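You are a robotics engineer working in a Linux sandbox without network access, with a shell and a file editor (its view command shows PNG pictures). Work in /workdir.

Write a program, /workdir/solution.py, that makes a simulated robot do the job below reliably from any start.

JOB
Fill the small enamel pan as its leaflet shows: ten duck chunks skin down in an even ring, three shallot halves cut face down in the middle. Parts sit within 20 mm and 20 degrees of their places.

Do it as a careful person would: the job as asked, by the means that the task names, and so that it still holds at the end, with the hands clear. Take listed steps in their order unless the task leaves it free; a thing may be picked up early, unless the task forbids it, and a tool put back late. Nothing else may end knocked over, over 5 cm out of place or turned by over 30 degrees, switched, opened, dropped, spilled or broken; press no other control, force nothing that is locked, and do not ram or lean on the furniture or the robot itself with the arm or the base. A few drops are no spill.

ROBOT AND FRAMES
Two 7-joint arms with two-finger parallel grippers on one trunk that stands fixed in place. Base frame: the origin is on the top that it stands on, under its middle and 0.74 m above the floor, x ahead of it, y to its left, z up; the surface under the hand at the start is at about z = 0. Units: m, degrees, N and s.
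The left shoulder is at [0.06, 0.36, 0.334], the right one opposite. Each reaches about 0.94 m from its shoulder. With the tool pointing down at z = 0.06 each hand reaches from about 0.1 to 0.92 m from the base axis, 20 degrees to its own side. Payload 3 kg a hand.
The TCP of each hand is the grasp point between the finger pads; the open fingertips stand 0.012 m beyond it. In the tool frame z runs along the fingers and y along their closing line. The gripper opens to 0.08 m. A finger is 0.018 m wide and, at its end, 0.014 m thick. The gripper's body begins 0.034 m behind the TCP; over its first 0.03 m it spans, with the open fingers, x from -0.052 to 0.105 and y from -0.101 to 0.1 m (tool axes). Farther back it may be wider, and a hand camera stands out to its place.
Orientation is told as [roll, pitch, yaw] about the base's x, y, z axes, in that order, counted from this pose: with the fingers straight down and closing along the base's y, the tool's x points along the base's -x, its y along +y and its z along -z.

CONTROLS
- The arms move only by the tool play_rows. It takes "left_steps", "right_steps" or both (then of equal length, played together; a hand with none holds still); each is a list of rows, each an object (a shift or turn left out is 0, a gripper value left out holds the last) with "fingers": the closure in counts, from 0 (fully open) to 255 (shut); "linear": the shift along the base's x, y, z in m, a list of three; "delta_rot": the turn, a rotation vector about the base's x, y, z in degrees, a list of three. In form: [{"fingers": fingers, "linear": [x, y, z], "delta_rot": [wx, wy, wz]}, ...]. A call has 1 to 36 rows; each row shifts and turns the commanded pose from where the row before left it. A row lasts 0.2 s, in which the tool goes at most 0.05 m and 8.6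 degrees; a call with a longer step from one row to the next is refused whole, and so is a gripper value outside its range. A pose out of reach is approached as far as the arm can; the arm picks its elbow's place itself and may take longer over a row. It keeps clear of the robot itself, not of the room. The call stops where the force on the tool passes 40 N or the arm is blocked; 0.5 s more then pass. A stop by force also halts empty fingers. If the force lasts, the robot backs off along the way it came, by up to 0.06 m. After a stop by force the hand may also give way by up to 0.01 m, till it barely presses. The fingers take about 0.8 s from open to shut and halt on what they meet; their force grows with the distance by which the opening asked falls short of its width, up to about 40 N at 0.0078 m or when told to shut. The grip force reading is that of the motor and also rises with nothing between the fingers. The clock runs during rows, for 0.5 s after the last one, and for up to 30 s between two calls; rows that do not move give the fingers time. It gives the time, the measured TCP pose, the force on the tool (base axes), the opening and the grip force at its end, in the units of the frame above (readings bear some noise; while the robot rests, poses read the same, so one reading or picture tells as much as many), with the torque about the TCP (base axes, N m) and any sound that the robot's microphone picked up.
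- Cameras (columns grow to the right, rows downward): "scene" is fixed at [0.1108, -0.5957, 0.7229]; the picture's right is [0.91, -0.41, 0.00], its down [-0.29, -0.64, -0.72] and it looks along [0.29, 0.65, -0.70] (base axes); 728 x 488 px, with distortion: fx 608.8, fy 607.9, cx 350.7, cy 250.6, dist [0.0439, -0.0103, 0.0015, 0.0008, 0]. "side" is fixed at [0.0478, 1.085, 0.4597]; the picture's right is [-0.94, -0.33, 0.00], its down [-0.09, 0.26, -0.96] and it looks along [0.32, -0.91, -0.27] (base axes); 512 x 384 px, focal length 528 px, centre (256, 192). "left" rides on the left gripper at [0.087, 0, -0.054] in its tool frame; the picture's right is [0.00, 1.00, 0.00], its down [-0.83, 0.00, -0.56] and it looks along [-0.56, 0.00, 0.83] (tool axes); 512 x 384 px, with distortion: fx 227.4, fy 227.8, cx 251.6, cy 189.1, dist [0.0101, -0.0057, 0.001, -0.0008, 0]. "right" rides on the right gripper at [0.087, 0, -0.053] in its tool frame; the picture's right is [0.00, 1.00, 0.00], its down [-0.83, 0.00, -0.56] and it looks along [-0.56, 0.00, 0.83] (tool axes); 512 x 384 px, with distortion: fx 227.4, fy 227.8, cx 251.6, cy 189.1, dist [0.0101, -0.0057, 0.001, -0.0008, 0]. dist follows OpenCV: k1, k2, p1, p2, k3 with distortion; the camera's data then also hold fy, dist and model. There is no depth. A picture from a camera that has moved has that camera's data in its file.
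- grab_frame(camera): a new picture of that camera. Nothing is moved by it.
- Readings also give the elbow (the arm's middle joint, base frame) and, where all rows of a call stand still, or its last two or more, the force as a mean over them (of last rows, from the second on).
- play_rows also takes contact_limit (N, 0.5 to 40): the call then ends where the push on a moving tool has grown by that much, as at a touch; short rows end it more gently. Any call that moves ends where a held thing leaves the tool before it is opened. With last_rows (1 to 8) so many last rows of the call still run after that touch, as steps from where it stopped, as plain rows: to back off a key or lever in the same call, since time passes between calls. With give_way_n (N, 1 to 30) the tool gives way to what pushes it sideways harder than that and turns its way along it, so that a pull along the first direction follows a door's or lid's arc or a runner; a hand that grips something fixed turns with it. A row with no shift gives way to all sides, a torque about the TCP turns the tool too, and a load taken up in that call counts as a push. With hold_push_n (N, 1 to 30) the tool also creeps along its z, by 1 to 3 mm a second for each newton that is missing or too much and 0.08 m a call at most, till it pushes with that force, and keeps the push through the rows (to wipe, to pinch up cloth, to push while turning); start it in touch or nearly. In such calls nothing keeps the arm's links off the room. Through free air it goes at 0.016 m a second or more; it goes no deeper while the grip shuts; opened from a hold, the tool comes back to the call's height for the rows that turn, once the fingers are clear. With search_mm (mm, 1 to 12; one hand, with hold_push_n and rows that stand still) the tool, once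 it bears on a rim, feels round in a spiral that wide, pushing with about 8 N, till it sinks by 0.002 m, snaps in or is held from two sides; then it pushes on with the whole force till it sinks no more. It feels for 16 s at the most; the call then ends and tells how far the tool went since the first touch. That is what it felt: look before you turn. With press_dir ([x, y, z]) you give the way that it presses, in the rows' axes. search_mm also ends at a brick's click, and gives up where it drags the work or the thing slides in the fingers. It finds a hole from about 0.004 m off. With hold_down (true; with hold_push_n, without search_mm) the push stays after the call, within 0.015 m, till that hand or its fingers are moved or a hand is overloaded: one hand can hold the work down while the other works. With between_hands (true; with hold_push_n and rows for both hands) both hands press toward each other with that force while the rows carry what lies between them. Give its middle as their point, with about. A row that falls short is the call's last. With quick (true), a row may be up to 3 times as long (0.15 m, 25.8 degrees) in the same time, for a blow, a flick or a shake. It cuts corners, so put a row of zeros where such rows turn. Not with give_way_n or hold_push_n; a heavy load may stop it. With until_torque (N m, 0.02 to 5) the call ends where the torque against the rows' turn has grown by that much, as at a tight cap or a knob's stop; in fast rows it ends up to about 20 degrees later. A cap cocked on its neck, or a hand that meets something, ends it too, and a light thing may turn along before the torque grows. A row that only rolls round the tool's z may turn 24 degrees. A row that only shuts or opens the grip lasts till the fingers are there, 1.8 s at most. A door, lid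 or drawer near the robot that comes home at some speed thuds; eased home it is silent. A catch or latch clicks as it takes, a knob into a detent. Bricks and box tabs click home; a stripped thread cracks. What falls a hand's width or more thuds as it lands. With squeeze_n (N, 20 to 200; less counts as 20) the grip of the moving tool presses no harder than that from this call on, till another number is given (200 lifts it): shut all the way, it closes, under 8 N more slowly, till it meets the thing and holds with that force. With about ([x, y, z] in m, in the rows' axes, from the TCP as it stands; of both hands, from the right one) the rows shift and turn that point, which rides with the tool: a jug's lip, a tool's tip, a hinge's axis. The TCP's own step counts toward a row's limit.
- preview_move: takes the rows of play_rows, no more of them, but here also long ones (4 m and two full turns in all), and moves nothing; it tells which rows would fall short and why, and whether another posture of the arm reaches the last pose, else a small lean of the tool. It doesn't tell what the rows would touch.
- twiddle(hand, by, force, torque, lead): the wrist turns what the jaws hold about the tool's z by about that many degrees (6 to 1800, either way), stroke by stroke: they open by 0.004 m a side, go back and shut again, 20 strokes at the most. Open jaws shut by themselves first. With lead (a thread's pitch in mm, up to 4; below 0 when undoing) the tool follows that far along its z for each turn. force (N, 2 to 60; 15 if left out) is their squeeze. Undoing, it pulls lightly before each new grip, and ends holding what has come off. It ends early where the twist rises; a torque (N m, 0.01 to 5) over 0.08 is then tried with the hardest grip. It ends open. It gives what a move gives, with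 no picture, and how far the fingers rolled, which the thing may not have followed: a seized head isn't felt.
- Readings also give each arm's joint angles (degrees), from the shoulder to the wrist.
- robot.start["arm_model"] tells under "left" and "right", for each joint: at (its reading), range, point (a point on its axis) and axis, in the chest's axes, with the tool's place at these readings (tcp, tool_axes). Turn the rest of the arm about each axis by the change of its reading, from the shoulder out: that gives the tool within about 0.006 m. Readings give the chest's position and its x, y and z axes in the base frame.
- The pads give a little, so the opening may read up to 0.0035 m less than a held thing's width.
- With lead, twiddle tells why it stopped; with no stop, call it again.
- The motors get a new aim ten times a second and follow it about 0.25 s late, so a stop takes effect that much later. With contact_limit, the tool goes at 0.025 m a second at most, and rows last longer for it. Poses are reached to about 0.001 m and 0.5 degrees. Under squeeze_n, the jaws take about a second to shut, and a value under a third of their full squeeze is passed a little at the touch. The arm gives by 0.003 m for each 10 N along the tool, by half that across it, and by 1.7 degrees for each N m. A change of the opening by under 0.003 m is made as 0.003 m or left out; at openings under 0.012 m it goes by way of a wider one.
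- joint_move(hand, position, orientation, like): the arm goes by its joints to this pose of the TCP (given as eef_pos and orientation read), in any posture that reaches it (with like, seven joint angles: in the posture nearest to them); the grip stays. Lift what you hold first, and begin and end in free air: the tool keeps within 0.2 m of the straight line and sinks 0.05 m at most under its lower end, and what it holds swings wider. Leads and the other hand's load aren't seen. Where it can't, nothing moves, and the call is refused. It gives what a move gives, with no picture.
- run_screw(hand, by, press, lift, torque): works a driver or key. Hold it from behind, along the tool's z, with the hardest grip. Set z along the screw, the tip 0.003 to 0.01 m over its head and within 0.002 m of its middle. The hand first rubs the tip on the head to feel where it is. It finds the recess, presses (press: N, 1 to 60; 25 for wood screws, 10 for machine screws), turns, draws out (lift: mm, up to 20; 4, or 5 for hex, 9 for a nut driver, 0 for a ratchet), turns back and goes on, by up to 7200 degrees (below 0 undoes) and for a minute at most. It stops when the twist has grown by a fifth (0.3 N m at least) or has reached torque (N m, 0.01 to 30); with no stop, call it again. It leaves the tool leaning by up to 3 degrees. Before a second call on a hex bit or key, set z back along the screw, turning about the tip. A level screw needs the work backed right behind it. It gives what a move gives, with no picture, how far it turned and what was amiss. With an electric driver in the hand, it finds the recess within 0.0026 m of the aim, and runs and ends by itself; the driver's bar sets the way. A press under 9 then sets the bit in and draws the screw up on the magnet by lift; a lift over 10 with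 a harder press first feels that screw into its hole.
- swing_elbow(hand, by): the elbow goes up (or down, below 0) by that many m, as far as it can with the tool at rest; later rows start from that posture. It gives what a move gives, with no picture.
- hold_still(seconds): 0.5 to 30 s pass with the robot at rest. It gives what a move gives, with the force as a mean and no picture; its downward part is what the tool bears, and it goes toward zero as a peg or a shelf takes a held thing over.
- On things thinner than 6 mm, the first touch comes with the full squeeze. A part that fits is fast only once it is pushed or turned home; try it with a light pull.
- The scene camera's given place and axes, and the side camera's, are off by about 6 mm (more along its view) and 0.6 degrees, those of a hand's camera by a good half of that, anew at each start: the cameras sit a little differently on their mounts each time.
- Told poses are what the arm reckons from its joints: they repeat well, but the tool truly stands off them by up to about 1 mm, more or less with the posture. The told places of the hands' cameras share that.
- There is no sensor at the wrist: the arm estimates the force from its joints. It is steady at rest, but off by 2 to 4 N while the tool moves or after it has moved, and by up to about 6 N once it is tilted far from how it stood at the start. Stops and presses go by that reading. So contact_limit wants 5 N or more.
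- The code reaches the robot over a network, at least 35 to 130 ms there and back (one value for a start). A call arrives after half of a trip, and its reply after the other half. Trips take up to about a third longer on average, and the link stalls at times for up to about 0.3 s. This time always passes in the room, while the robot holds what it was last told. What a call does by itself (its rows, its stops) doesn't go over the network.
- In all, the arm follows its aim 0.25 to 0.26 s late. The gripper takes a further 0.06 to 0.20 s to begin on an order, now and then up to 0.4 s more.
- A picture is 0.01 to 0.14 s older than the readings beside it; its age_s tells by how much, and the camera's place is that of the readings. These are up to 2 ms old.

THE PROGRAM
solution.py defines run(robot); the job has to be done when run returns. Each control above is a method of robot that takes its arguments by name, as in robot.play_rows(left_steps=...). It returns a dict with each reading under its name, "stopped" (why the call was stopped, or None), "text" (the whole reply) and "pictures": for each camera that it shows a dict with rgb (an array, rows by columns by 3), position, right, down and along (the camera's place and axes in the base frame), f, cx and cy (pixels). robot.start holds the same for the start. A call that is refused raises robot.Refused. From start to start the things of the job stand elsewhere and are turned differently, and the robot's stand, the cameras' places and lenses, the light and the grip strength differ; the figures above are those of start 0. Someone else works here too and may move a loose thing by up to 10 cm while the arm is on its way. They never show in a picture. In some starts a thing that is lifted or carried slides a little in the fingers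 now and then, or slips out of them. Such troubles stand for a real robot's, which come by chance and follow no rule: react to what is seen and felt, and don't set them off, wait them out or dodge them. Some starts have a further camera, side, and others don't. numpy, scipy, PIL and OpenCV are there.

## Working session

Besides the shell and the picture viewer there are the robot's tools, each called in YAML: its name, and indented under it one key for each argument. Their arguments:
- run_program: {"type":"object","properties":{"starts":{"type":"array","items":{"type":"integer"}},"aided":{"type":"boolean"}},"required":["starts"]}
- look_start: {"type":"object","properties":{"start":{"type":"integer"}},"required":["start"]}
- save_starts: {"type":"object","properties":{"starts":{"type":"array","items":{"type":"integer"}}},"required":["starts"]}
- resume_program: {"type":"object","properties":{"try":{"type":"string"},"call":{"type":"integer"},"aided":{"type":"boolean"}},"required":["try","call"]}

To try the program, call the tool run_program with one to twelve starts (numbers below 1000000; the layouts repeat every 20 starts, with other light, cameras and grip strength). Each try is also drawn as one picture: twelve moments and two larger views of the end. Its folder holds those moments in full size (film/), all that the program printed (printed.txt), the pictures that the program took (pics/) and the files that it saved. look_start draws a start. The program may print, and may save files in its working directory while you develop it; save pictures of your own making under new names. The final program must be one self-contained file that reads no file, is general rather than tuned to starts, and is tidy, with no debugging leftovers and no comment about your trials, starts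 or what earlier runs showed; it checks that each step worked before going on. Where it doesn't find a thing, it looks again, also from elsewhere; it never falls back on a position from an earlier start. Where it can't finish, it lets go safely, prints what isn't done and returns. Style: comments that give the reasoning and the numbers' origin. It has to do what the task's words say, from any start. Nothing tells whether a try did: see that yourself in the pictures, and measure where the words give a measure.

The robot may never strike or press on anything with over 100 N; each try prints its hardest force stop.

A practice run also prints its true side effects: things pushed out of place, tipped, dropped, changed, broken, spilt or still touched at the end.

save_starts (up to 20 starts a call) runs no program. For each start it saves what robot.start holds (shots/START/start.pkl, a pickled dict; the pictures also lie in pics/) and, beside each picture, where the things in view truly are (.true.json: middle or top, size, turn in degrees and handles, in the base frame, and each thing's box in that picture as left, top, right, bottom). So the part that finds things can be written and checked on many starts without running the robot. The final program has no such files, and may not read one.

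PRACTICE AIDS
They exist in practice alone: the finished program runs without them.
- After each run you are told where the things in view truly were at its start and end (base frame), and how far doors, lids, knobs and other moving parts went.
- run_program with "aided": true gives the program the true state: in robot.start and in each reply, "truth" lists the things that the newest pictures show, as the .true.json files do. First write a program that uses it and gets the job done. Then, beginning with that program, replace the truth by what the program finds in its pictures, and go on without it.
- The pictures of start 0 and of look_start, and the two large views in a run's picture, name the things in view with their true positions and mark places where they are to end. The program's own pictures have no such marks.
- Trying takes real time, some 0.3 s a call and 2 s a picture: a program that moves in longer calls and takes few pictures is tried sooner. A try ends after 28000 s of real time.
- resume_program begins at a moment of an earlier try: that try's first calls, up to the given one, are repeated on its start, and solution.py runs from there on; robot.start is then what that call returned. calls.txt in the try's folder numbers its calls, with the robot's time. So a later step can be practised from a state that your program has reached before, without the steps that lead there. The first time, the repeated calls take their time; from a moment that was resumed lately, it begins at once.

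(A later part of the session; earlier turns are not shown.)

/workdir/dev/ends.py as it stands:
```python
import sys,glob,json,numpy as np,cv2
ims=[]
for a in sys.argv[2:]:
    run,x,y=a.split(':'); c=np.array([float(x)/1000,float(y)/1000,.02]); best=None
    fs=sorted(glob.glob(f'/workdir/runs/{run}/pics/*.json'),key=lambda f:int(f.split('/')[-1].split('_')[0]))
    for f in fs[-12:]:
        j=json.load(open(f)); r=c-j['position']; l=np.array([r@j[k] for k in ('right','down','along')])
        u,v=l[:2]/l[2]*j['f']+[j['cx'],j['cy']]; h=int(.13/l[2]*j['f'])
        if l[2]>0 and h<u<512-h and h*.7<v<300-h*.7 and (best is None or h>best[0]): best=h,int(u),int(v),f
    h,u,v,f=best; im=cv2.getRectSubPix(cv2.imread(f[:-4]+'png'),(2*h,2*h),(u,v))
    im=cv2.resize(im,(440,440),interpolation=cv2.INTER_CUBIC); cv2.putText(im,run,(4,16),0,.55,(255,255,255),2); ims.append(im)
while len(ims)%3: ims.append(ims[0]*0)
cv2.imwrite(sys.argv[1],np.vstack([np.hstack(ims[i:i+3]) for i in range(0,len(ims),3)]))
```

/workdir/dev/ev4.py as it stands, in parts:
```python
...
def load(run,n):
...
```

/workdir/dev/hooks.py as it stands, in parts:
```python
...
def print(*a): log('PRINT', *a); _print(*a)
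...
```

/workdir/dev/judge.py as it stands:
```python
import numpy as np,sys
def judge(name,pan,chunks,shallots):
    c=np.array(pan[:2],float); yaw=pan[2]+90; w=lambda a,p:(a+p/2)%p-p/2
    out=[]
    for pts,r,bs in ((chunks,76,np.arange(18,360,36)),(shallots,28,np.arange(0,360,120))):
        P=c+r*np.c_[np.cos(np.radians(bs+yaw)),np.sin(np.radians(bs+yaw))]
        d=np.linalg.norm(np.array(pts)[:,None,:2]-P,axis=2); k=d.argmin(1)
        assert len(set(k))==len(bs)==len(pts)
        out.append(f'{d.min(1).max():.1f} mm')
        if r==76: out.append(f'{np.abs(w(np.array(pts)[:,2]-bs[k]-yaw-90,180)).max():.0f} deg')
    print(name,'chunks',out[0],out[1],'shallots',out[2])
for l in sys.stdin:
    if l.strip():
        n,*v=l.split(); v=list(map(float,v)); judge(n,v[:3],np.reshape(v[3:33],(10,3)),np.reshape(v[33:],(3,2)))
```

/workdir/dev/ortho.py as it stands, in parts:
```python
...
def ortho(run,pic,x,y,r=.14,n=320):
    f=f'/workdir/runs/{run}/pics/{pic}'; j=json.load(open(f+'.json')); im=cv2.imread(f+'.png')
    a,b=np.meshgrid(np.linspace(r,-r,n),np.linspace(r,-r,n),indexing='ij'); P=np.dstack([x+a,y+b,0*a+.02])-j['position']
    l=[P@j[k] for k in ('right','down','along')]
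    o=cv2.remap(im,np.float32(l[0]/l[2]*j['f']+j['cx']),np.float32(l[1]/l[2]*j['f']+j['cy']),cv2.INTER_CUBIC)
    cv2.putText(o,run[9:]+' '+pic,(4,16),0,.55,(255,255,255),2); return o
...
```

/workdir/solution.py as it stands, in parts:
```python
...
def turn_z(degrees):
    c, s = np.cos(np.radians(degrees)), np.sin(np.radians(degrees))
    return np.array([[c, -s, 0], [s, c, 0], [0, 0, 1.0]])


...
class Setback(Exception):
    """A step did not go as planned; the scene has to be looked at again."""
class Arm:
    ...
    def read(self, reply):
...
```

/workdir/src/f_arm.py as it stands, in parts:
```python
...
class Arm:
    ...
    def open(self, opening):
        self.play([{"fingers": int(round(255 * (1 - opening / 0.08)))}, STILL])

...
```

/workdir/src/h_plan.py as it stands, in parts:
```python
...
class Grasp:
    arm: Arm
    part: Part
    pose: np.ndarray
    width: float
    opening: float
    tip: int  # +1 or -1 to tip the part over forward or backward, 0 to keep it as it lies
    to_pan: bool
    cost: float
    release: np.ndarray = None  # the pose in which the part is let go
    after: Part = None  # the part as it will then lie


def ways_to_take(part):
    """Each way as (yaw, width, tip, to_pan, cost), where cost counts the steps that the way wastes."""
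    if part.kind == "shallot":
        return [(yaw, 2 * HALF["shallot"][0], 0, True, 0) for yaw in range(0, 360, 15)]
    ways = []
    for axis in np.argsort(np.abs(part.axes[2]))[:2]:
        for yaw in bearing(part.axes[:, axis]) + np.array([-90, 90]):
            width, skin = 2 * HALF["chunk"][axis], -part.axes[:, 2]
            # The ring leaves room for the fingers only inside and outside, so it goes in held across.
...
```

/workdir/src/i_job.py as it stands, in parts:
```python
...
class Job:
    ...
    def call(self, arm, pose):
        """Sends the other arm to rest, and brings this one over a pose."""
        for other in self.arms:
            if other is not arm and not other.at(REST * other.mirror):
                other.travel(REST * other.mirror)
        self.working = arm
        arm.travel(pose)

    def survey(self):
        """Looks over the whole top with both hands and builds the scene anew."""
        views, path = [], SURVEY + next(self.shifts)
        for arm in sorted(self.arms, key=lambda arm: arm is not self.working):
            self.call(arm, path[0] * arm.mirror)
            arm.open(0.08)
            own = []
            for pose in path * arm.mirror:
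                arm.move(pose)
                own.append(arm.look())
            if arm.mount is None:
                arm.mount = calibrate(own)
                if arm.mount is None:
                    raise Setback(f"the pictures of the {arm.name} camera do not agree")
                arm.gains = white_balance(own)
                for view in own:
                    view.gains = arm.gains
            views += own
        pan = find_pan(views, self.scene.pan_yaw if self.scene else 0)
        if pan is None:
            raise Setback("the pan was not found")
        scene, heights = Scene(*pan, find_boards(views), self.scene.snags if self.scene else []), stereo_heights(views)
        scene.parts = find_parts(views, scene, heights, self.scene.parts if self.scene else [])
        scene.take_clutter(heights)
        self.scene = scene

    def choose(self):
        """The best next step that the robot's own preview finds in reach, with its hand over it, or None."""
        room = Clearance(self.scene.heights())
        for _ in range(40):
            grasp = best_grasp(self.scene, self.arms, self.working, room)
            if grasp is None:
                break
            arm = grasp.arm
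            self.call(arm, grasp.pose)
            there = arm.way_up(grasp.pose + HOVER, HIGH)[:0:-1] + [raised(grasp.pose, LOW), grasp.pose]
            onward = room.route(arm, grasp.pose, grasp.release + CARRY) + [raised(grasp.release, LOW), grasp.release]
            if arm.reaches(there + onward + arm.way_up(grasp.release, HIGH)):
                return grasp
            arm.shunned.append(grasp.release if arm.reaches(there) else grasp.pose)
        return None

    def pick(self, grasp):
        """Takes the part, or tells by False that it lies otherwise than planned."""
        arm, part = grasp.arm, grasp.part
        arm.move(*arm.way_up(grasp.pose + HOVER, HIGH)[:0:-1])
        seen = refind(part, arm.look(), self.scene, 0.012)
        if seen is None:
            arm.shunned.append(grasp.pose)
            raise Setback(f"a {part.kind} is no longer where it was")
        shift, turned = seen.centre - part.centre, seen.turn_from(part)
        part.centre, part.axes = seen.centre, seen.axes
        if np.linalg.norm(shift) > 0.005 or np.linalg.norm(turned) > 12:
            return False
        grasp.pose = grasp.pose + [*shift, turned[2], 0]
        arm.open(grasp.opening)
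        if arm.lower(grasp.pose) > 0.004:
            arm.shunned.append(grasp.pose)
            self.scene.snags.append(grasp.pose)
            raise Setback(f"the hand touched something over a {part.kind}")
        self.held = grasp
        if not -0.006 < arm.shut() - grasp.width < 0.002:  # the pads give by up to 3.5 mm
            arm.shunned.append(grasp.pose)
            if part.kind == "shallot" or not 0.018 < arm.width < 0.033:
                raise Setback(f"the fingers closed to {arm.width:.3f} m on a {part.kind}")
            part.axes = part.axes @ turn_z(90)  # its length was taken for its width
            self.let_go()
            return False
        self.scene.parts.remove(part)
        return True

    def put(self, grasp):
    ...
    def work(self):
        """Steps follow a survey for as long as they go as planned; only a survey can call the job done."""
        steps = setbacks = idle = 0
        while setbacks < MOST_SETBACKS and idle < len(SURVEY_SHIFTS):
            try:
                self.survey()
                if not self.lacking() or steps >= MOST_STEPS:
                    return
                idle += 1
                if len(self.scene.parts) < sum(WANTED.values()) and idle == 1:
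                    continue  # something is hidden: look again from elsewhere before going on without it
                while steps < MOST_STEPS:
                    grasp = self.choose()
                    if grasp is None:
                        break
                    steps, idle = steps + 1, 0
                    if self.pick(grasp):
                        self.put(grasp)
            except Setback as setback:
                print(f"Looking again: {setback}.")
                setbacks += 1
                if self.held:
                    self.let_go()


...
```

View /tmp/set2.png

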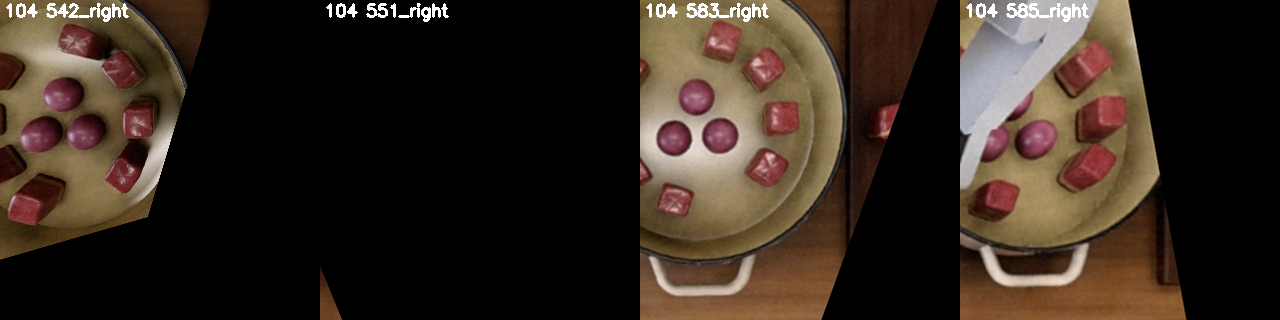

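run_program:
  starts: [110,112,113,114,115,118,119]

```text
start 110: the program ran to its end; ended at 1509 s after 749 calls; force stops 0; side effects: none; picture: runs/026_start110/film.png
truly, at the start (base frame, m): small enamel pan middle [0.308, 0.1, 0.022], turned -91.0 degrees; smoked duck chunk middle [0.182, 0.318, 0.022], turned 98.0 degrees; smoked duck chunk middle [0.219, 0.266, 0.022], turned -82.0 degrees; smoked duck chunk middle [0.256, 0.318, 0.022], turned 90.0 degrees; smoked duck chunk middle [0.293, 0.266, 0.022], turned 84.0 degrees; smoked duck chunk middle [0.33, 0.318, 0.022], turned -103.0 degrees; smoked duck chunk middle [0.367, 0.265, 0.022], turned 87.0 degrees; smoked duck chunk middle [0.122, -0.131, 0.022], turned 89.0 degrees; smoked duck chunk middle [0.157, -0.078, 0.022], turned -101.0 degrees; smoked duck chunk middle [0.195, -0.129, 0.022], turned 79.0 degrees; smoked duck chunk middle [0.231, -0.076, 0.022], turned 106.0 degrees; halved shallot middle [0.269, -0.126, 0.02], turned 92.0 degrees; halved shallot middle [0.305, -0.073, 0.02], turned 142.0 degrees; halved shallot middle [0.368, -0.119, 0.02], turned -40.0 degrees; duck pan leaflet middle [0.584, 0.102, 0.133], turned -88.0 degrees; duck smoker leaflet middle [0.579, 0.7, 0.133], turned -90.0 degrees
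truly, at the end (base frame, m): small enamel pan middle [0.308, 0.1, 0.022], turned -91.0 degrees; smoked duck chunk middle [0.265, 0.041, 0.018], turned -36.0 degrees; smoked duck chunk middle [0.352, 0.157, 0.018], turned -38.0 degrees; smoked duck chunk middle [0.31, 0.172, 0.018], turned 179.0 degrees; smoked duck chunk middle [0.267, 0.159, 0.018], turned -145.0 degrees; smoked duck chunk middle [0.24, 0.077, 0.018], turned -73.0 degrees; smoked duck chunk middle [0.24, 0.122, 0.018], turned -109.0 degrees; smoked duck chunk middle [0.378, 0.077, 0.018], turned -109.0 degrees; smoked duck chunk middle [0.305, 0.027, 0.018], turned 179.0 degrees; smoked duck chunk middle [0.35, 0.041, 0.018], turned -145.0 degrees; smoked duck chunk middle [0.377, 0.123, 0.018], turned -73.0 degrees; halved shallot middle [0.297, 0.12, 0.015], turned 151.0 degrees; halved shallot middle [0.295, 0.077, 0.015], turned 141.0 degrees; halved shallot middle [0.332, 0.099, 0.015], turned -41.0 degrees; duck pan leaflet middle [0.584, 0.102, 0.133], turned -88.0 degrees; duck smoker leaflet middle [0.579, 0.7, 0.133], turned -90.0 degrees
Looking again: a chunk is no longer where it was.
Looking again: the left hand did not arrive (out of reach).

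start 112: the program ran to its end; ended at 1276 s after 632 calls; force stops 0; side effects: none; picture: runs/026_start112/film.png
truly, at the start (base frame, m): small enamel pan middle [0.344, -0.051, 0.022], turned -88.0 degrees; smoked duck chunk middle [0.241, 0.171, 0.022], turned 101.0 degrees; smoked duck chunk middle [0.28, 0.12, 0.022], turned -79.0 degrees; smoked duck chunk middle [0.315, 0.174, 0.022], turned 93.0 degrees; smoked duck chunk middle [0.354, 0.123, 0.022], turned 86.0 degrees; smoked duck chunk middle [0.389, 0.177, 0.022], turned -100.0 degrees; smoked duck chunk middle [0.428, 0.126, 0.022], turned 89.0 degrees; smoked duck chunk middle [0.249, -0.276, 0.022], turned 87.0 degrees; smoked duck chunk middle [0.286, -0.224, 0.022], turned -103.0 degrees; smoked duck chunk middle [0.323, -0.276, 0.022], turned 77.0 degrees; smoked duck chunk middle [0.36, -0.224, 0.022], turned 104.0 degrees; halved shallot middle [0.397, -0.276, 0.02], turned 90.0 degrees; halved shallot middle [0.434, -0.224, 0.02], turned 140.0 degrees; halved shallot middle [0.447, -0.335, 0.01], turned -60.0 degrees; duck pan leaflet middle [0.629, -0.038, 0.133], turned -89.0 degrees; press barrel middle [0.435, -0.41, 0.038], turned -90.0 degrees
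truly, at the end (base frame, m): small enamel pan middle [0.344, -0.051, 0.022], turned -88.0 degrees; smoked duck chunk middle [0.385, 0.01, 0.018], turned -34.0 degrees; smoked duck chunk middle [0.412, -0.07, 0.018], turned 74.0 degrees; smoked duck chunk middle [0.275, -0.076, 0.018], turned -70.0 degrees; smoked duck chunk middle [0.389, -0.107, 0.018], turned -142.0 degrees; smoked duck chunk middle [0.3, 0.009, 0.018], turned 38.0 degrees; smoked duck chunk middle [0.346, -0.123, 0.018], turned -178.0 degrees; smoked duck chunk middle [0.305, -0.112, 0.018], turned -34.0 degrees; smoked duck chunk middle [0.411, -0.026, 0.018], turned 110.0 degrees; smoked duck chunk middle [0.274, -0.029, 0.018], turned 74.0 degrees; smoked duck chunk middle [0.341, 0.022, 0.018], turned 3.0 degrees; halved shallot middle [0.331, -0.029, 0.015], turned 92.0 degrees; halved shallot middle [0.367, -0.049, 0.015], turned 142.0 degrees; halved shallot middle [0.329, -0.074, 0.015], turned 47.0 degrees; duck pan leaflet middle [0.629, -0.038, 0.133], turned -89.0 degrees; press barrel middle [0.435, -0.41, 0.038], turned -90.0 degrees
Looking again: the right hand did not arrive (stopped in row 28 (right hand): the held thing left the tool; the commanded pose is now the measured one).

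start 113: the program ran to its end; ended at 1522 s after 818 calls; force stops 0; side effects: none; picture: runs/026_start113/film.png
truly, at the start (base frame, m): small enamel pan middle [0.348, -0.002, 0.022], turned -90.0 degrees; smoked duck chunk middle [0.154, 0.234, 0.022], turned 96.0 degrees; smoked duck chunk middle [0.189, 0.181, 0.022], turned -84.0 degrees; smoked duck chunk middle [0.228, 0.232, 0.022], turned 88.0 degrees; smoked duck chunk middle [0.263, 0.178, 0.022], turned 82.0 degrees; smoked duck chunk middle [0.302, 0.229, 0.022], turned -105.0 degrees; smoked duck chunk middle [0.337, 0.175, 0.022], turned 85.0 degrees; smoked duck chunk middle [0.209, -0.221, 0.022], turned 83.0 degrees; smoked duck chunk middle [0.25, -0.172, 0.022], turned -108.0 degrees; smoked duck chunk middle [0.282, -0.227, 0.022], turned 72.0 degrees; smoked duck chunk middle [0.324, -0.178, 0.022], turned 99.0 degrees; halved shallot middle [0.356, -0.233, 0.02], turned 85.0 degrees; halved shallot middle [0.403, -0.172, 0.02], turned 0.0 degrees; halved shallot middle [0.43, -0.24, 0.02], turned -175.0 degrees; press barrel middle [0.435, -0.36, 0.038], turned -90.0 degrees; pasta press leaflet middle [0.619, -0.49, 0.133], turned -90.0 degrees
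truly, at the end (base frame, m): small enamel pan middle [0.348, -0.002, 0.022], turned -90.0 degrees; smoked duck chunk middle [0.304, 0.055, 0.018], turned -144.0 degrees; smoked duck chunk middle [0.348, -0.074, 0.018], turned -179.0 degrees; smoked duck chunk middle [0.278, 0.02, 0.018], turned -107.0 degrees; smoked duck chunk middle [0.417, 0.021, 0.018], turned -71.0 degrees; smoked duck chunk middle [0.416, -0.023, 0.018], turned -107.0 degrees; smoked duck chunk middle [0.348, 0.071, 0.018], turned 1.0 degrees; smoked duck chunk middle [0.278, -0.025, 0.018], turned 108.0 degrees; smoked duck chunk middle [0.391, -0.061, 0.018], turned -143.0 degrees; smoked duck chunk middle [0.391, 0.056, 0.018], turned -35.0 degrees; smoked duck chunk middle [0.305, -0.06, 0.018], turned 144.0 degrees; halved shallot middle [0.335, 0.02, 0.015], turned 85.0 degrees; halved shallot middle [0.336, -0.023, 0.015], turned 14.0 degrees; halved shallot middle [0.372, -0.002, 0.015], turned -175.0 degrees; pasta press leaflet middle [0.619, -0.49, 0.133], turned -90.0 degrees; duck pan leaflet middle [0.619, -0.013, 0.133], turned -90.0 degrees
Looking again: the right hand did not arrive (stopped in row 5 (right hand): the held thing left the tool; the commanded pose is now the measured one).
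Looking again: the left hand did not arrive (stopped in row 30 (left hand): the held thing left the tool; the commanded pose is now the measured one).
Looking again: the right hand did not arrive (out of reach).

start 114: the program ran to its end; ended at 1123 s after 576 calls; force stops 0; side effects: none; picture: runs/026_start114/film.png
truly, at the start (base frame, m): small enamel pan middle [0.36, 0.1, 0.022], turned -90.0 degrees; smoked duck chunk middle [0.219, 0.315, 0.022], turned 100.0 degrees; smoked duck chunk middle [0.257, 0.264, 0.022], turned -79.0 degrees; smoked duck chunk middle [0.293, 0.318, 0.022], turned 92.0 degrees; smoked duck chunk middle [0.331, 0.267, 0.022], turned 86.0 degrees; smoked duck chunk middle [0.367, 0.32, 0.022], turned -101.0 degrees; smoked duck chunk middle [0.405, 0.269, 0.022], turned 89.0 degrees; smoked duck chunk middle [0.256, -0.129, 0.022], turned 88.0 degrees; smoked duck chunk middle [0.292, -0.077, 0.022], turned -103.0 degrees; smoked duck chunk middle [0.33, -0.129, 0.022], turned 78.0 degrees; smoked duck chunk middle [0.366, -0.077, 0.022], turned 104.0 degrees; halved shallot middle [0.404, -0.129, 0.02], turned 90.0 degrees; halved shallot middle [0.44, -0.077, 0.02], turned 140.0 degrees; halved shallot middle [0.489, -0.197, 0.01], turned 10.0 degrees; duck pan leaflet middle [0.624, 0.068, 0.133], turned -91.0 degrees; wire smoker grid middle [0.397, 0.462, 0.015], turned -90.0 degrees
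truly, at the end (base frame, m): small enamel pan middle [0.36, 0.1, 0.022], turned -90.0 degrees; smoked duck chunk middle [0.316, 0.157, 0.018], turned 36.0 degrees; smoked duck chunk middle [0.291, 0.12, 0.018], turned -108.0 degrees; smoked duck chunk middle [0.43, 0.08, 0.018], turned 72.0 degrees; smoked duck chunk middle [0.43, 0.123, 0.018], turned 108.0 degrees; smoked duck chunk middle [0.292, 0.076, 0.018], turned -72.0 degrees; smoked duck chunk middle [0.359, 0.172, 0.018], turned -180.0 degrees; smoked duck chunk middle [0.405, 0.042, 0.018], turned -144.0 degrees; smoked duck chunk middle [0.402, 0.16, 0.018], turned 144.0 degrees; smoked duck chunk middle [0.361, 0.028, 0.018], turned 180.0 degrees; smoked duck chunk middle [0.315, 0.044, 0.018], turned 144.0 degrees; halved shallot middle [0.347, 0.078, 0.015], turned 90.0 degrees; halved shallot middle [0.384, 0.1, 0.015], turned 140.0 degrees; halved shallot middle [0.347, 0.123, 0.015], turned -50.0 degrees; duck pan leaflet middle [0.624, 0.068, 0.133], turned -91.0 degrees; press barrel middle [0.435, -0.26, 0.038], turned -90.0 degrees

start 115: the program ran to its end; ended at 1239 s after 631 calls; force stops 0; side effects: none; picture: runs/026_start115/film.png
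truly, at the start (base frame, m): small enamel pan middle [0.365, -0.004, 0.022], turned -91.0 degrees; smoked duck chunk middle [0.239, 0.232, 0.022], turned 100.0 degrees; smoked duck chunk middle [0.277, 0.181, 0.022], turned -80.0 degrees; smoked duck chunk middle [0.313, 0.234, 0.022], turned 91.0 degrees; smoked duck chunk middle [0.351, 0.182, 0.022], turned 85.0 degrees; smoked duck chunk middle [0.387, 0.235, 0.022], turned -101.0 degrees; smoked duck chunk middle [0.425, 0.184, 0.022], turned 88.0 degrees; smoked duck chunk middle [0.249, -0.226, 0.022], turned 87.0 degrees; smoked duck chunk middle [0.286, -0.174, 0.022], turned -103.0 degrees; smoked duck chunk middle [0.323, -0.226, 0.022], turned 77.0 degrees; smoked duck chunk middle [0.36, -0.174, 0.022], turned 104.0 degrees; halved shallot middle [0.397, -0.226, 0.02], turned 90.0 degrees; halved shallot middle [0.434, -0.174, 0.02], turned 140.0 degrees; halved shallot middle [0.472, -0.295, 0.01], turned -130.0 degrees; pasta press leaflet middle [0.619, -0.49, 0.133], turned -90.0 degrees; press barrel middle [0.435, -0.36, 0.038], turned -90.0 degrees
truly, at the end (base frame, m): small enamel pan middle [0.365, -0.004, 0.022], turned -91.0 degrees; smoked duck chunk middle [0.297, 0.018, 0.018], turned -108.0 degrees; smoked duck chunk middle [0.405, -0.065, 0.018], turned -145.0 degrees; smoked duck chunk middle [0.326, 0.056, 0.018], turned 35.0 degrees; smoked duck chunk middle [0.365, -0.076, 0.018], turned 179.0 degrees; smoked duck chunk middle [0.324, -0.063, 0.018], turned -37.0 degrees; smoked duck chunk middle [0.365, 0.069, 0.018], turned 180.0 degrees; smoked duck chunk middle [0.434, -0.024, 0.018], turned -110.0 degrees; smoked duck chunk middle [0.296, -0.024, 0.018], turned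 -73.0 degrees; smoked duck chunk middle [0.434, 0.02, 0.018], turned 107.0 degrees; smoked duck chunk middle [0.407, 0.056, 0.018], turned 144.0 degrees; halved shallot middle [0.35, 0.016, 0.015], turned 89.0 degrees; halved shallot middle [0.388, -0.005, 0.015], turned 139.0 degrees; halved shallot middle [0.353, -0.025, 0.015], turned -175.0 degrees; pasta press leaflet middle [0.619, -0.49, 0.133], turned -90.0 degrees; press barrel middle [0.435, -0.36, 0.038], turned -90.0 degrees
Looking again: the right hand did not arrive (stopped in row 14 (right hand): the held thing left the tool; the commanded pose is now the measured one).

start 118: the program ran to its end; ended at 1123 s after 562 calls; force stops 0; side effects: none; picture: runs/026_start118/film.png
truly, at the start (base frame, m): small enamel pan middle [0.252, 0.012, 0.022], turned -90.0 degrees; smoked duck chunk middle [0.199, 0.226, 0.022], turned 99.0 degrees; smoked duck chunk middle [0.236, 0.174, 0.022], turned -81.0 degrees; smoked duck chunk middle [0.273, 0.226, 0.022], turned 90.0 degrees; smoked duck chunk middle [0.31, 0.174, 0.022], turned 84.0 degrees; smoked duck chunk middle [0.347, 0.226, 0.022], turned -102.0 degrees; smoked duck chunk middle [0.384, 0.174, 0.022], turned 87.0 degrees; smoked duck chunk middle [0.188, -0.247, 0.022], turned 93.0 degrees; smoked duck chunk middle [0.22, -0.192, 0.022], turned -97.0 degrees; smoked duck chunk middle [0.262, -0.24, 0.022], turned 83.0 degrees; smoked duck chunk middle [0.294, -0.185, 0.022], turned 109.0 degrees; halved shallot middle [0.335, -0.234, 0.02], turned 95.0 degrees; halved shallot middle [0.367, -0.179, 0.02], turned 145.0 degrees; halved shallot middle [0.409, -0.227, 0.02], turned -165.0 degrees; press barrel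 middle [0.385, -0.36, 0.038], turned -90.0 degrees; duck pan leaflet middle [0.578, 0.039, 0.133], turned -90.0 degrees
truly, at the end (base frame, m): small enamel pan middle [0.252, 0.012, 0.022], turned -90.0 degrees; smoked duck chunk middle [0.322, 0.034, 0.018], turned -71.0 degrees; smoked duck chunk middle [0.211, 0.072, 0.018], turned 37.0 degrees; smoked duck chunk middle [0.322, -0.009, 0.018], turned -108.0 degrees; smoked duck chunk middle [0.296, -0.047, 0.018], turned 36.0 degrees; smoked duck chunk middle [0.294, 0.07, 0.018], turned -35.0 degrees; smoked duck chunk middle [0.183, 0.031, 0.018], turned 73.0 degrees; smoked duck chunk middle [0.211, -0.048, 0.018], turned -36.0 degrees; smoked duck chunk middle [0.184, -0.014, 0.018], turned 108.0 degrees; smoked duck chunk middle [0.252, -0.06, 0.018], turned -180.0 degrees; smoked duck chunk middle [0.251, 0.085, 0.018], turned 0.0 degrees; halved shallot middle [0.24, 0.033, 0.015], turned 155.0 degrees; halved shallot middle [0.24, -0.01, 0.015], turned 145.0 degrees; halved shallot middle [0.275, 0.012, 0.015], turned -164.0 degrees; duck pan leaflet middle [0.578, 0.039, 0.133], turned -90.0 degrees; press barrel middle [0.385, -0.36, 0.038], turned -90.0 degrees

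start 119: the program ran to its end; ended at 1122 s after 559 calls; force stops 0; side effects: none; picture: runs/026_start119/film.png
truly, at the start (base frame, m): small enamel pan middle [0.305, 0.006, 0.022], turned -89.0 degrees; smoked duck chunk middle [0.199, 0.226, 0.022], turned 99.0 degrees; smoked duck chunk middle [0.236, 0.174, 0.022], turned -81.0 degrees; smoked duck chunk middle [0.273, 0.226, 0.022], turned 90.0 degrees; smoked duck chunk middle [0.31, 0.174, 0.022], turned 84.0 degrees; smoked duck chunk middle [0.347, 0.226, 0.022], turned -102.0 degrees; smoked duck chunk middle [0.384, 0.174, 0.022], turned 87.0 degrees; smoked duck chunk middle [0.176, -0.222, 0.022], turned 84.0 degrees; smoked duck chunk middle [0.216, -0.172, 0.022], turned -106.0 degrees; smoked duck chunk middle [0.25, -0.227, 0.022], turned 74.0 degrees; smoked duck chunk middle [0.29, -0.177, 0.022], turned 100.0 degrees; halved shallot middle [0.324, -0.231, 0.02], turned 86.0 degrees; halved shallot middle [0.364, -0.182, 0.02], turned 136.0 degrees; halved shallot middle [0.4, -0.253, 0.02], turned 17.0 degrees; duck pan leaflet middle [0.583, -0.032, 0.133], turned -88.0 degrees; press barrel middle [0.385, -0.36, 0.038], turned -90.0 degrees
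truly, at the end (base frame, m): small enamel pan middle [0.305, 0.006, 0.022], turned -89.0 degrees; smoked duck chunk middle [0.374, 0.03, 0.018], turned -70.0 degrees; smoked duck chunk middle [0.237, -0.019, 0.018], turned -71.0 degrees; smoked duck chunk middle [0.349, -0.051, 0.018], turned 38.0 degrees; smoked duck chunk middle [0.347, 0.067, 0.018], turned -35.0 degrees; smoked duck chunk middle [0.236, 0.027, 0.018], turned 73.0 degrees; smoked duck chunk middle [0.374, -0.014, 0.018], turned 73.0 degrees; smoked duck chunk middle [0.263, 0.065, 0.018], turned -143.0 degrees; smoked duck chunk middle [0.265, -0.053, 0.018], turned -34.0 degrees; smoked duck chunk middle [0.305, -0.066, 0.018], turned -179.0 degrees; smoked duck chunk middle [0.303, 0.08, 0.018], turned 1.0 degrees; halved shallot middle [0.293, 0.027, 0.015], turned 154.0 degrees; halved shallot middle [0.294, -0.015, 0.015], turned 137.0 degrees; halved shallot middle [0.33, 0.007, 0.015], turned 34.0 degrees; duck pan leaflet middle [0.583, -0.032, 0.133], turned -88.0 degrees; press barrel middle [0.385, -0.36, 0.038], turned -90.0 degrees
```

```bash
cd /workdir; python3 dev/judge.py <<'E'
110 308 100 -91 265 41 -36 352 157 -38 310 172 179 267 159 -145 240 77 -73 240 122 -109 378 77 -109 305 27 179 350 41 -145 377 123 -73 297 120 295 77 332 99
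112 344 -51 -88 385 10 -34 412 -70 74 275 -76 -70 389 -107 -142 300 9 38 346 -123 -178 305 -112 -34 411 -26 110 274 -29 74 341 22 3 331 -29 367 -49 329 -74
113 348 -2 -90 304 55 -144 348 -74 -179 278 20 -107 417 21 -71 416 -23 -107 348 71 1 278 -25 108 391 -61 -143 391 56 -35 305 -60 144 335 20 336 -23 372 -2
114 360 100 -90 316 157 36 291 120 -108 430 80 72 430 123 108 292 76 -72 359 172 -180 405 42 -144 402 160 144 361 28 180 315 44 144 347 78 384 100 347 123
115 365 -4 -91 297 18 -108 405 -65 -145 326 56 35 365 -76 179 324 -63 -37 365 69 180 434 -24 -110 296 -24 -73 434 20 107 407 56 144 350 16 388 -5 353 -25
118 252 12 -90 322 34 -71 211 72 37 322 -9 -108 296 -47 36 294 70 -35 183 31 73 211 -48 -36 184 -14 108 252 -60 -180 251 85 0 240 33 240 -10 275 12
119 305 6 -89 374 30 -70 237 -19 -71 349 -51 38 347 67 -35 236 27 73 374 -14 73 263 65 -143 265 -53 -34 305 -66 -179 303 80 1 293 27 294 -15 330 7
E
python3 dev/ends.py /tmp/ends026.png 026_start110:308:100 026_start112:344:-51 026_start113:348:-2 026_start114:360:100 026_start115:365:-4 026_start118:252:12 026_start119:305:6
cat > dev/order.py <<'E'
import sys,glob,json,numpy as np,cv2
sys.path.insert(0,'/workdir/dev'); from ortho import ortho
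rows=[]
for a in sys.argv[2:]:
    run,x,y=a.split(':'); x,y=float(x)/1000,float(y)/1000; t=[]
    for f in sorted(glob.glob(f'/workdir/runs/{run}/pics/*.json')):
        j=json.load(open(f)); p=np.array(j['position']); al=np.array(j['along']); hit=p+al*(0.02-p[2])/al[2]
        if p[2]<.215 and np.hypot(*(hit[:2]-[x,y]))<.12:
            o=ortho(run,f.split('/')[-1][:-5],x,y,.11,300); t.append(cv2.resize(o,(128,128),interpolation=cv2.INTER_AREA))
    rows.append(np.hstack(t[:10]))
cv2.imwrite(sys.argv[1],np.vstack(rows))
E
python3 dev/order.py /tmp/orderB.png 021_start106:332:-7 021_start107:360:0 021_start109:360:0 026_start110:308:100 026_start112:344:-51 026_start113:348:-2 026_start114:360:100 026_start115:365:-4 026_start118:252:12 026_start119:305:6
python3 dev/order.py /tmp/orderA.png 020_start101:360:7 020_start111:310:0 020_start116:360:100 020_start117:311:96 020_start100:357:2 020_start108:362:105 021_start102:316:106 021_start103:347:-1 021_start104:362:-8 021_start105:356:100
for s in 110 113; do echo == $s; python3 - $s <<'E'
import sys
L=[l.split() for l in open(f'/workdir/runs/026_start{sys.argv[1]}/calls.txt') if l[0].isdigit()]
o='';
for l in L:
    c={'play_rows':'.','grab_frame':'G','joint_move':'J','preview_move':'p'}.get(l[3],'?')
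    o+=c+(f'[{l[0]}]' if int(l[0])%50==0 else '')
print(o)
E
done
```

```text
110 chunks 4.7 mm 1 deg shallots 5.2 mm
112 chunks 5.4 mm 1 deg shallots 5.1 mm
113 chunks 4.9 mm 1 deg shallots 4.0 mm
114 chunks 5.5 mm 0 deg shallots 4.0 mm
115 chunks 5.5 mm 1 deg shallots 5.0 mm
118 chunks 5.6 mm 1 deg shallots 5.0 mm
119 chunks 4.8 mm 1 deg shallots 4.3 mm
== 110
.J.J..G.G.G.G.G.G.G.G.G.G.G.G.J.J..G.G.G.G.G.G.G.G[50].G.G.G.G.Jp.G......G......G.Jp.G......G......G.Jp.[100]G......G......G.Jp.G.J..G.G.G.G.G.G.G.G.G.G.G.G.J.[150]J..G.G.G.G.G.G.G.G.G.G.G.G.Jpp.Jpp.Jp.G...........[200]..G.Jp.G......G......G.Jpp.Jp.G.............G.Jp.G[250]......G......G.Jp.G.............G.Jp.G......G.....[300].G.Jp.G............J..G.G.G.G.G.G.G.G.G.G.G.G.J.J.[350].G.G.G.G.G.G.G.G.G.G.G.G.Jp.G.............G.Jp.G..[400]....G......G.Jp.G............G.Jp.G......G......G.[450]Jpp.Jp.G.............G.Jp.G......G......G.Jp.G....[500].........G.Jp.G......G......G.Jp.G............G.Jp[550].G......G......G.Jp.G............G.Jp.G...........[600].G.Jp.G......G......G.Jpp.J.Jpp.J.Jp.G............[650]G.Jp.G.............G.Jp.G......G......G.J..G.G.G.G[700].G.G.G.G.G.G.G.G.J.J..G.G.G.G.G.G.G.G.G.G.G.G.J.J
== 113
.J.J..G.G.G.G.G.G.G.G.G.G.G.G.J.J..G.G.G.G.G.G.G.G[50].G.G.G.G.Jp.G.........J..G.G.G.G.G.G.G.G.G.G.G.G.J[100].J..G.G.G.G.G.G.G.G.G.G.G.G.Jp.G......G......G.Jp.[150]G......G......G.Jp.G......G......G.Jpp.Jp.G.......[200].....G.Jp.G......G......G.Jpp.Jpp.Jp.G............[250].G.Jp.G......G......G.Jp.G.........J..G.G.G.G.G.G.[300]G.G.G.G.G.G.J.J..G.G.G.G.G.G.G.G.G.G.G.G.Jpp.Jp.G.[350]............G.Jp.G......G......G.Jp.G............G[400].Jp.G......G......G.Jpp.Jpp.Jp.G.............G.Jp.[450]G......G......G.Jpp.Jp.G.............G.Jp.G......G[500]......G.J.Jp.G............G.Jp.G......G......G.Jp.[550]G............G.Jp.G......G......G.J.Jpp.Jpp...J..G[600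].G.G.G.G.G.G.G.G.G.G.G.J.J..G.G.G.G.G.G.G.G.G.G.G.[650]G.J.Jpp.Jpp.Jp.G............G.Jp.G............G.Jp[700].G......G......G.Jpp.Jp.G............G.Jp.G......G[750]......G.J..G.G.G.G.G.G.G.G.G.G.G.G.J.J..G.G.G.G.G.[800]G.G.G.G.G.G.G.J.J
```

View /tmp/ends026.png

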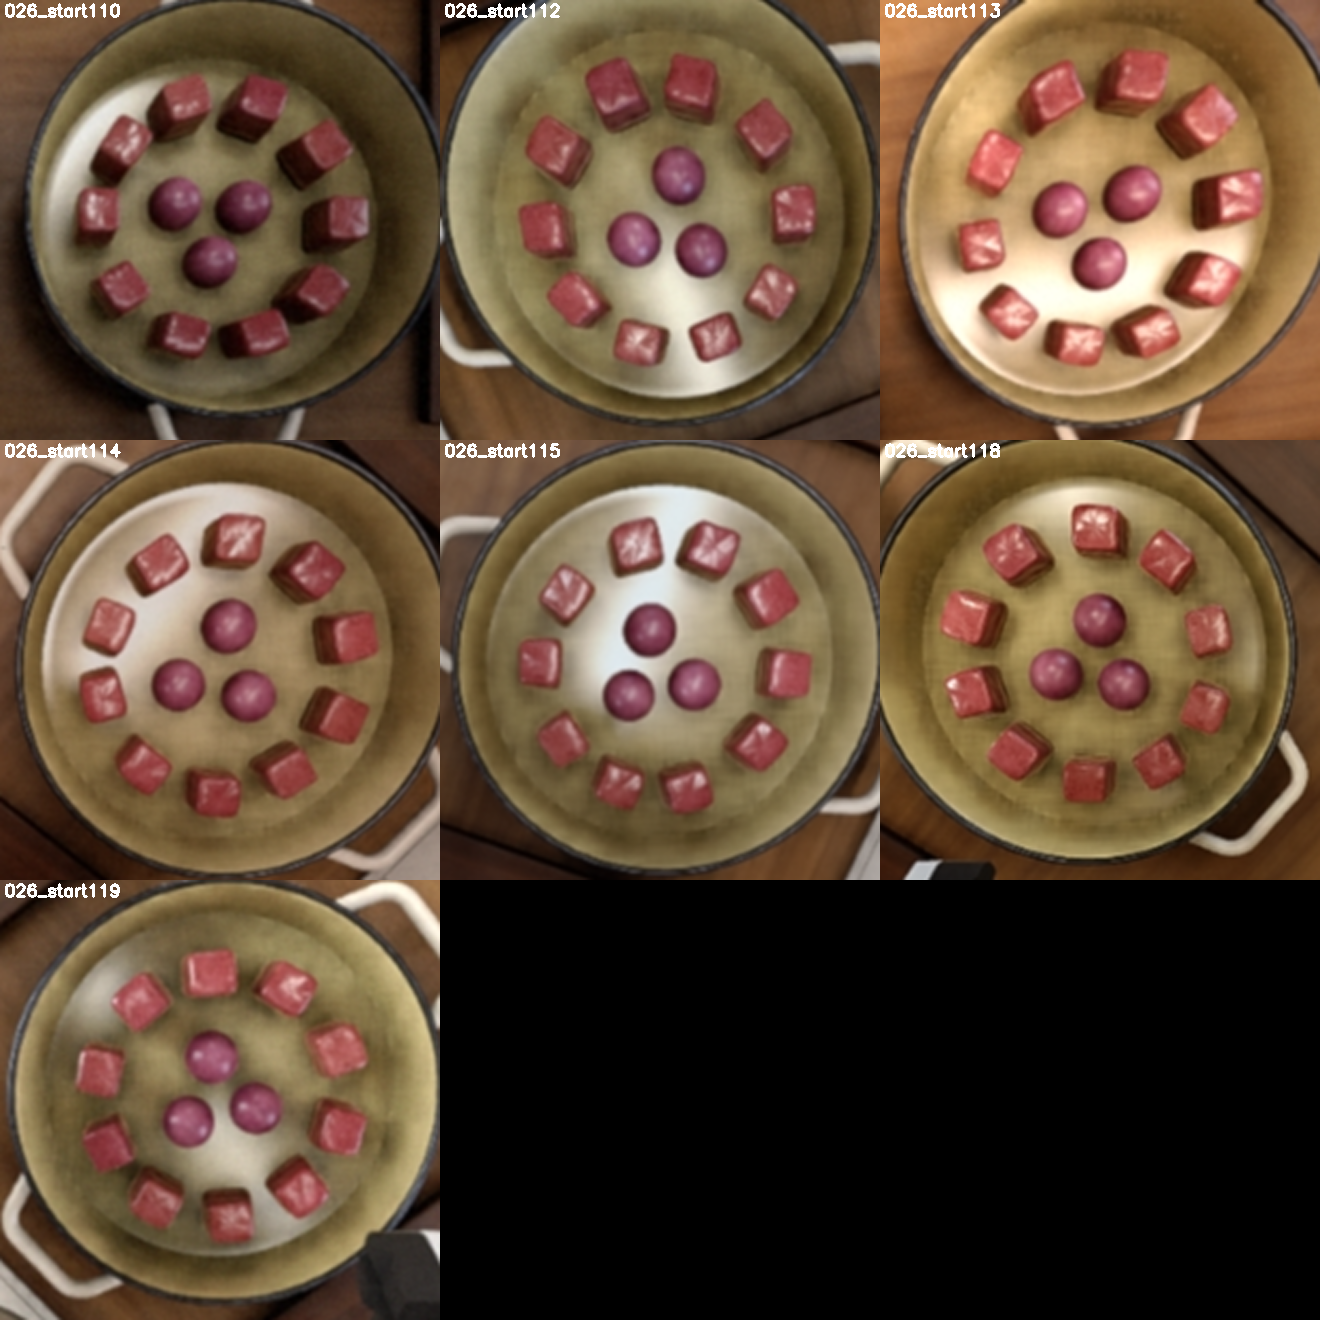

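View /tmp/orderB.png

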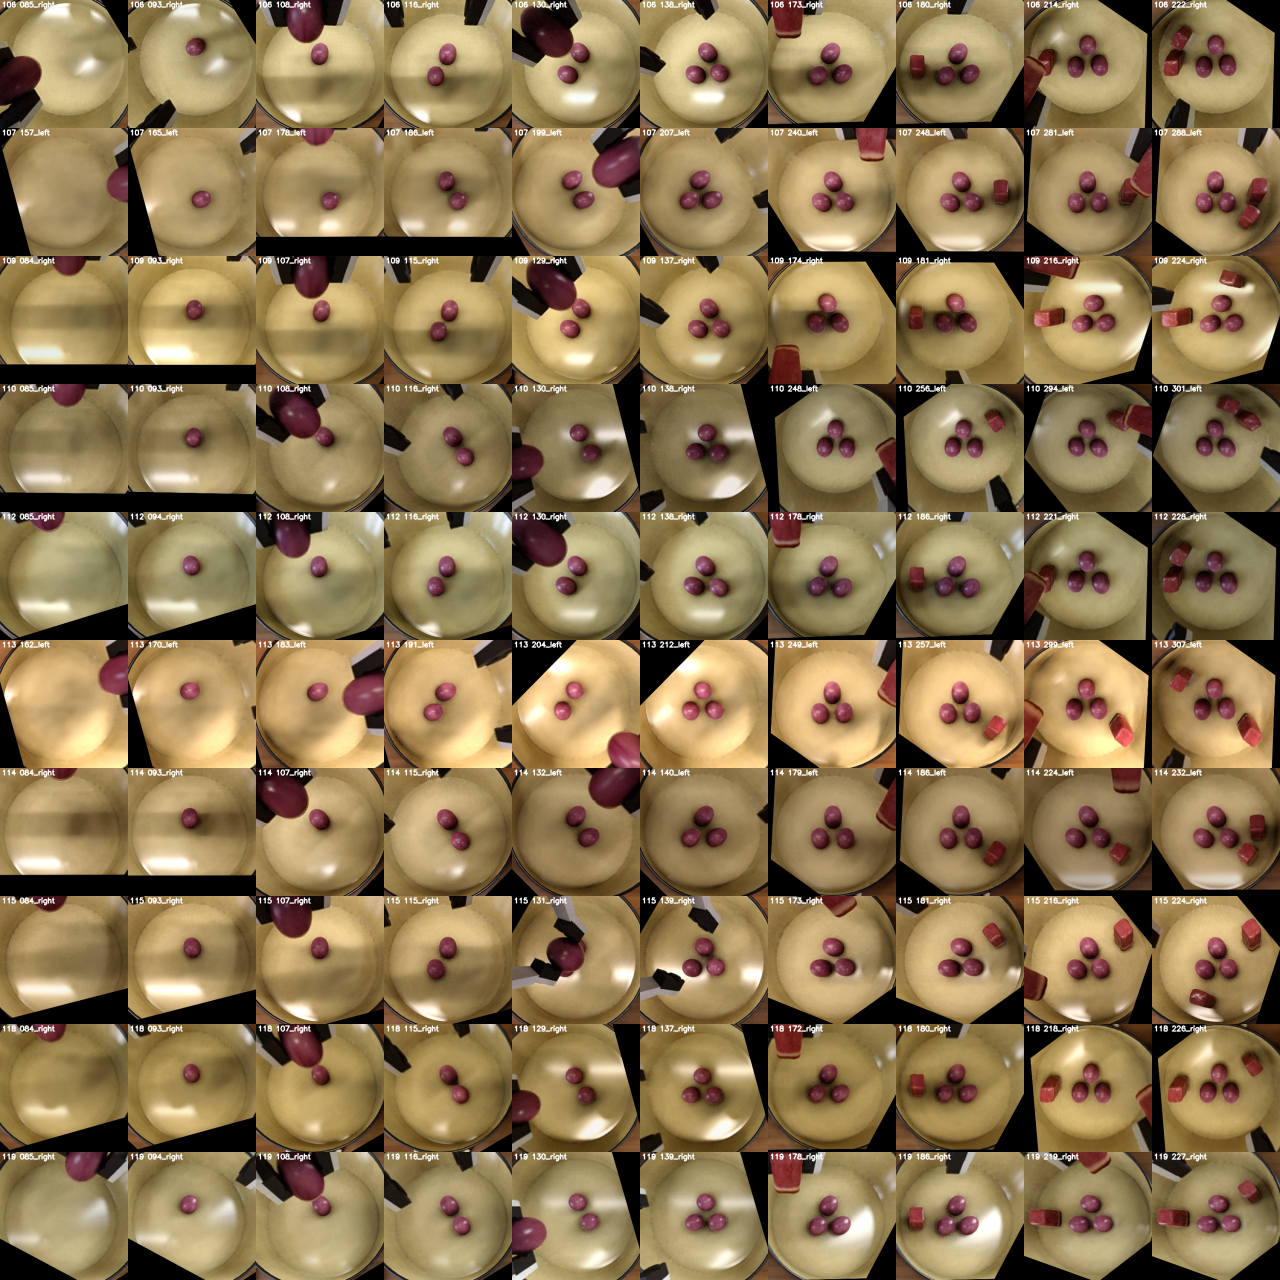

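View /tmp/orderA.png

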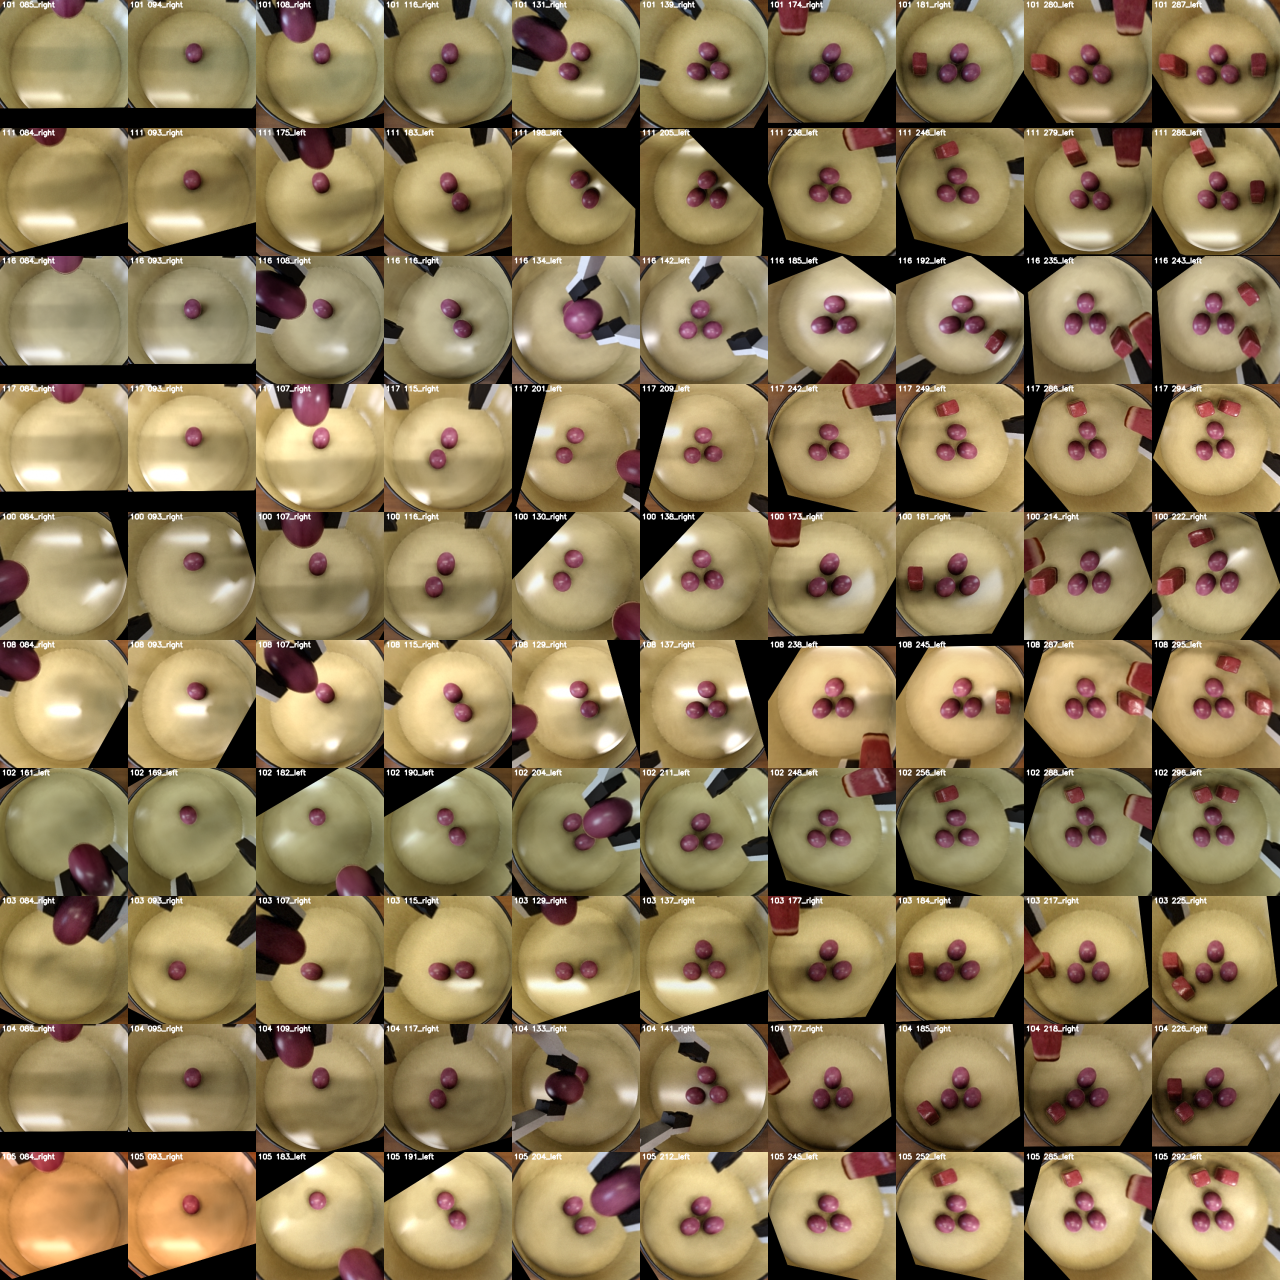

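```bash
cd /workdir; python3 - <<'E'
def sub(p,a,b):
    s=open(p).read(); assert s.count(a)==1,(p,a); open(p,'w').write(s.replace(a,b))
sub('src/h_plan.py','''    after: Part = None  # the part as it will then lie
''','''    after: Part = None  # the part as it will then lie

    @contextlib.contextmanager
    def attempt(self):
        """Has the arm shun this grasp if it ends in a setback, so that the next plan is another one."""
        try:
            yield
        except Setback:
            self.arm.shunned.append(self.pose)
            raise
''')
p='src/i_job.py'
sub(p,'''            self.call(arm, grasp.pose)
''','''            with grasp.attempt():
                self.call(arm, grasp.pose)
''')
sub(p,'''        if seen is None:
            arm.shunned.append(grasp.pose)
''','''        if seen is None:
''')
sub(p,'''            arm.shunned.append(grasp.pose)
            self.scene.snags''','''            self.scene.snags''')
sub(p,'''            arm.shunned.append(grasp.pose)
            if part.kind == "shallot" or not 0.018 < arm.width < 0.033:
                raise Setback(f"the fingers closed to {arm.width:.3f} m on a {part.kind}")
            part.axes = part.axes @ turn_z(90)  # its length was taken for its width
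''','''            if part.kind == "shallot" or not 0.018 < arm.width < 0.033:
                raise Setback(f"the fingers closed to {arm.width:.3f} m on a {part.kind}")
            part.axes = part.axes @ turn_z(90)  # its length was taken for its width
            arm.shunned.append(grasp.pose)
''')
sub(p,'''                    if self.pick(grasp):
                        self.put(grasp)
''','''                    with grasp.attempt():
                        taken = self.pick(grasp)
                    if taken:
                        self.put(grasp)
''')
E
cat src/*.py > solution.py; diff dev/final_v1.py solution.py; awk 'length>120{print FILENAME": "FNR": "length}' solution.py; python3 -c "import solution"
```

```text
930a931,939
>     @contextlib.contextmanager
>     def attempt(self):
>         """Has the arm shun this grasp if it ends in a setback, so that the next plan is another one."""
>         try:
>             yield
>         except Setback:
>             self.arm.shunned.append(self.pose)
>             raise
> 
1108c1117,1118
<             self.call(arm, grasp.pose)
---
>             with grasp.attempt():
>                 self.call(arm, grasp.pose)
1122d1131
<             arm.shunned.append(grasp.pose)
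1131d1139
<             arm.shunned.append(grasp.pose)
1136d1143
<             arm.shunned.append(grasp.pose)
1139a1147
>             arm.shunned.append(grasp.pose)
1195c1203,1205
<                     if self.pick(grasp):
---
>                     with grasp.attempt():
>                         taken = self.pick(grasp)
>                     if taken:
```

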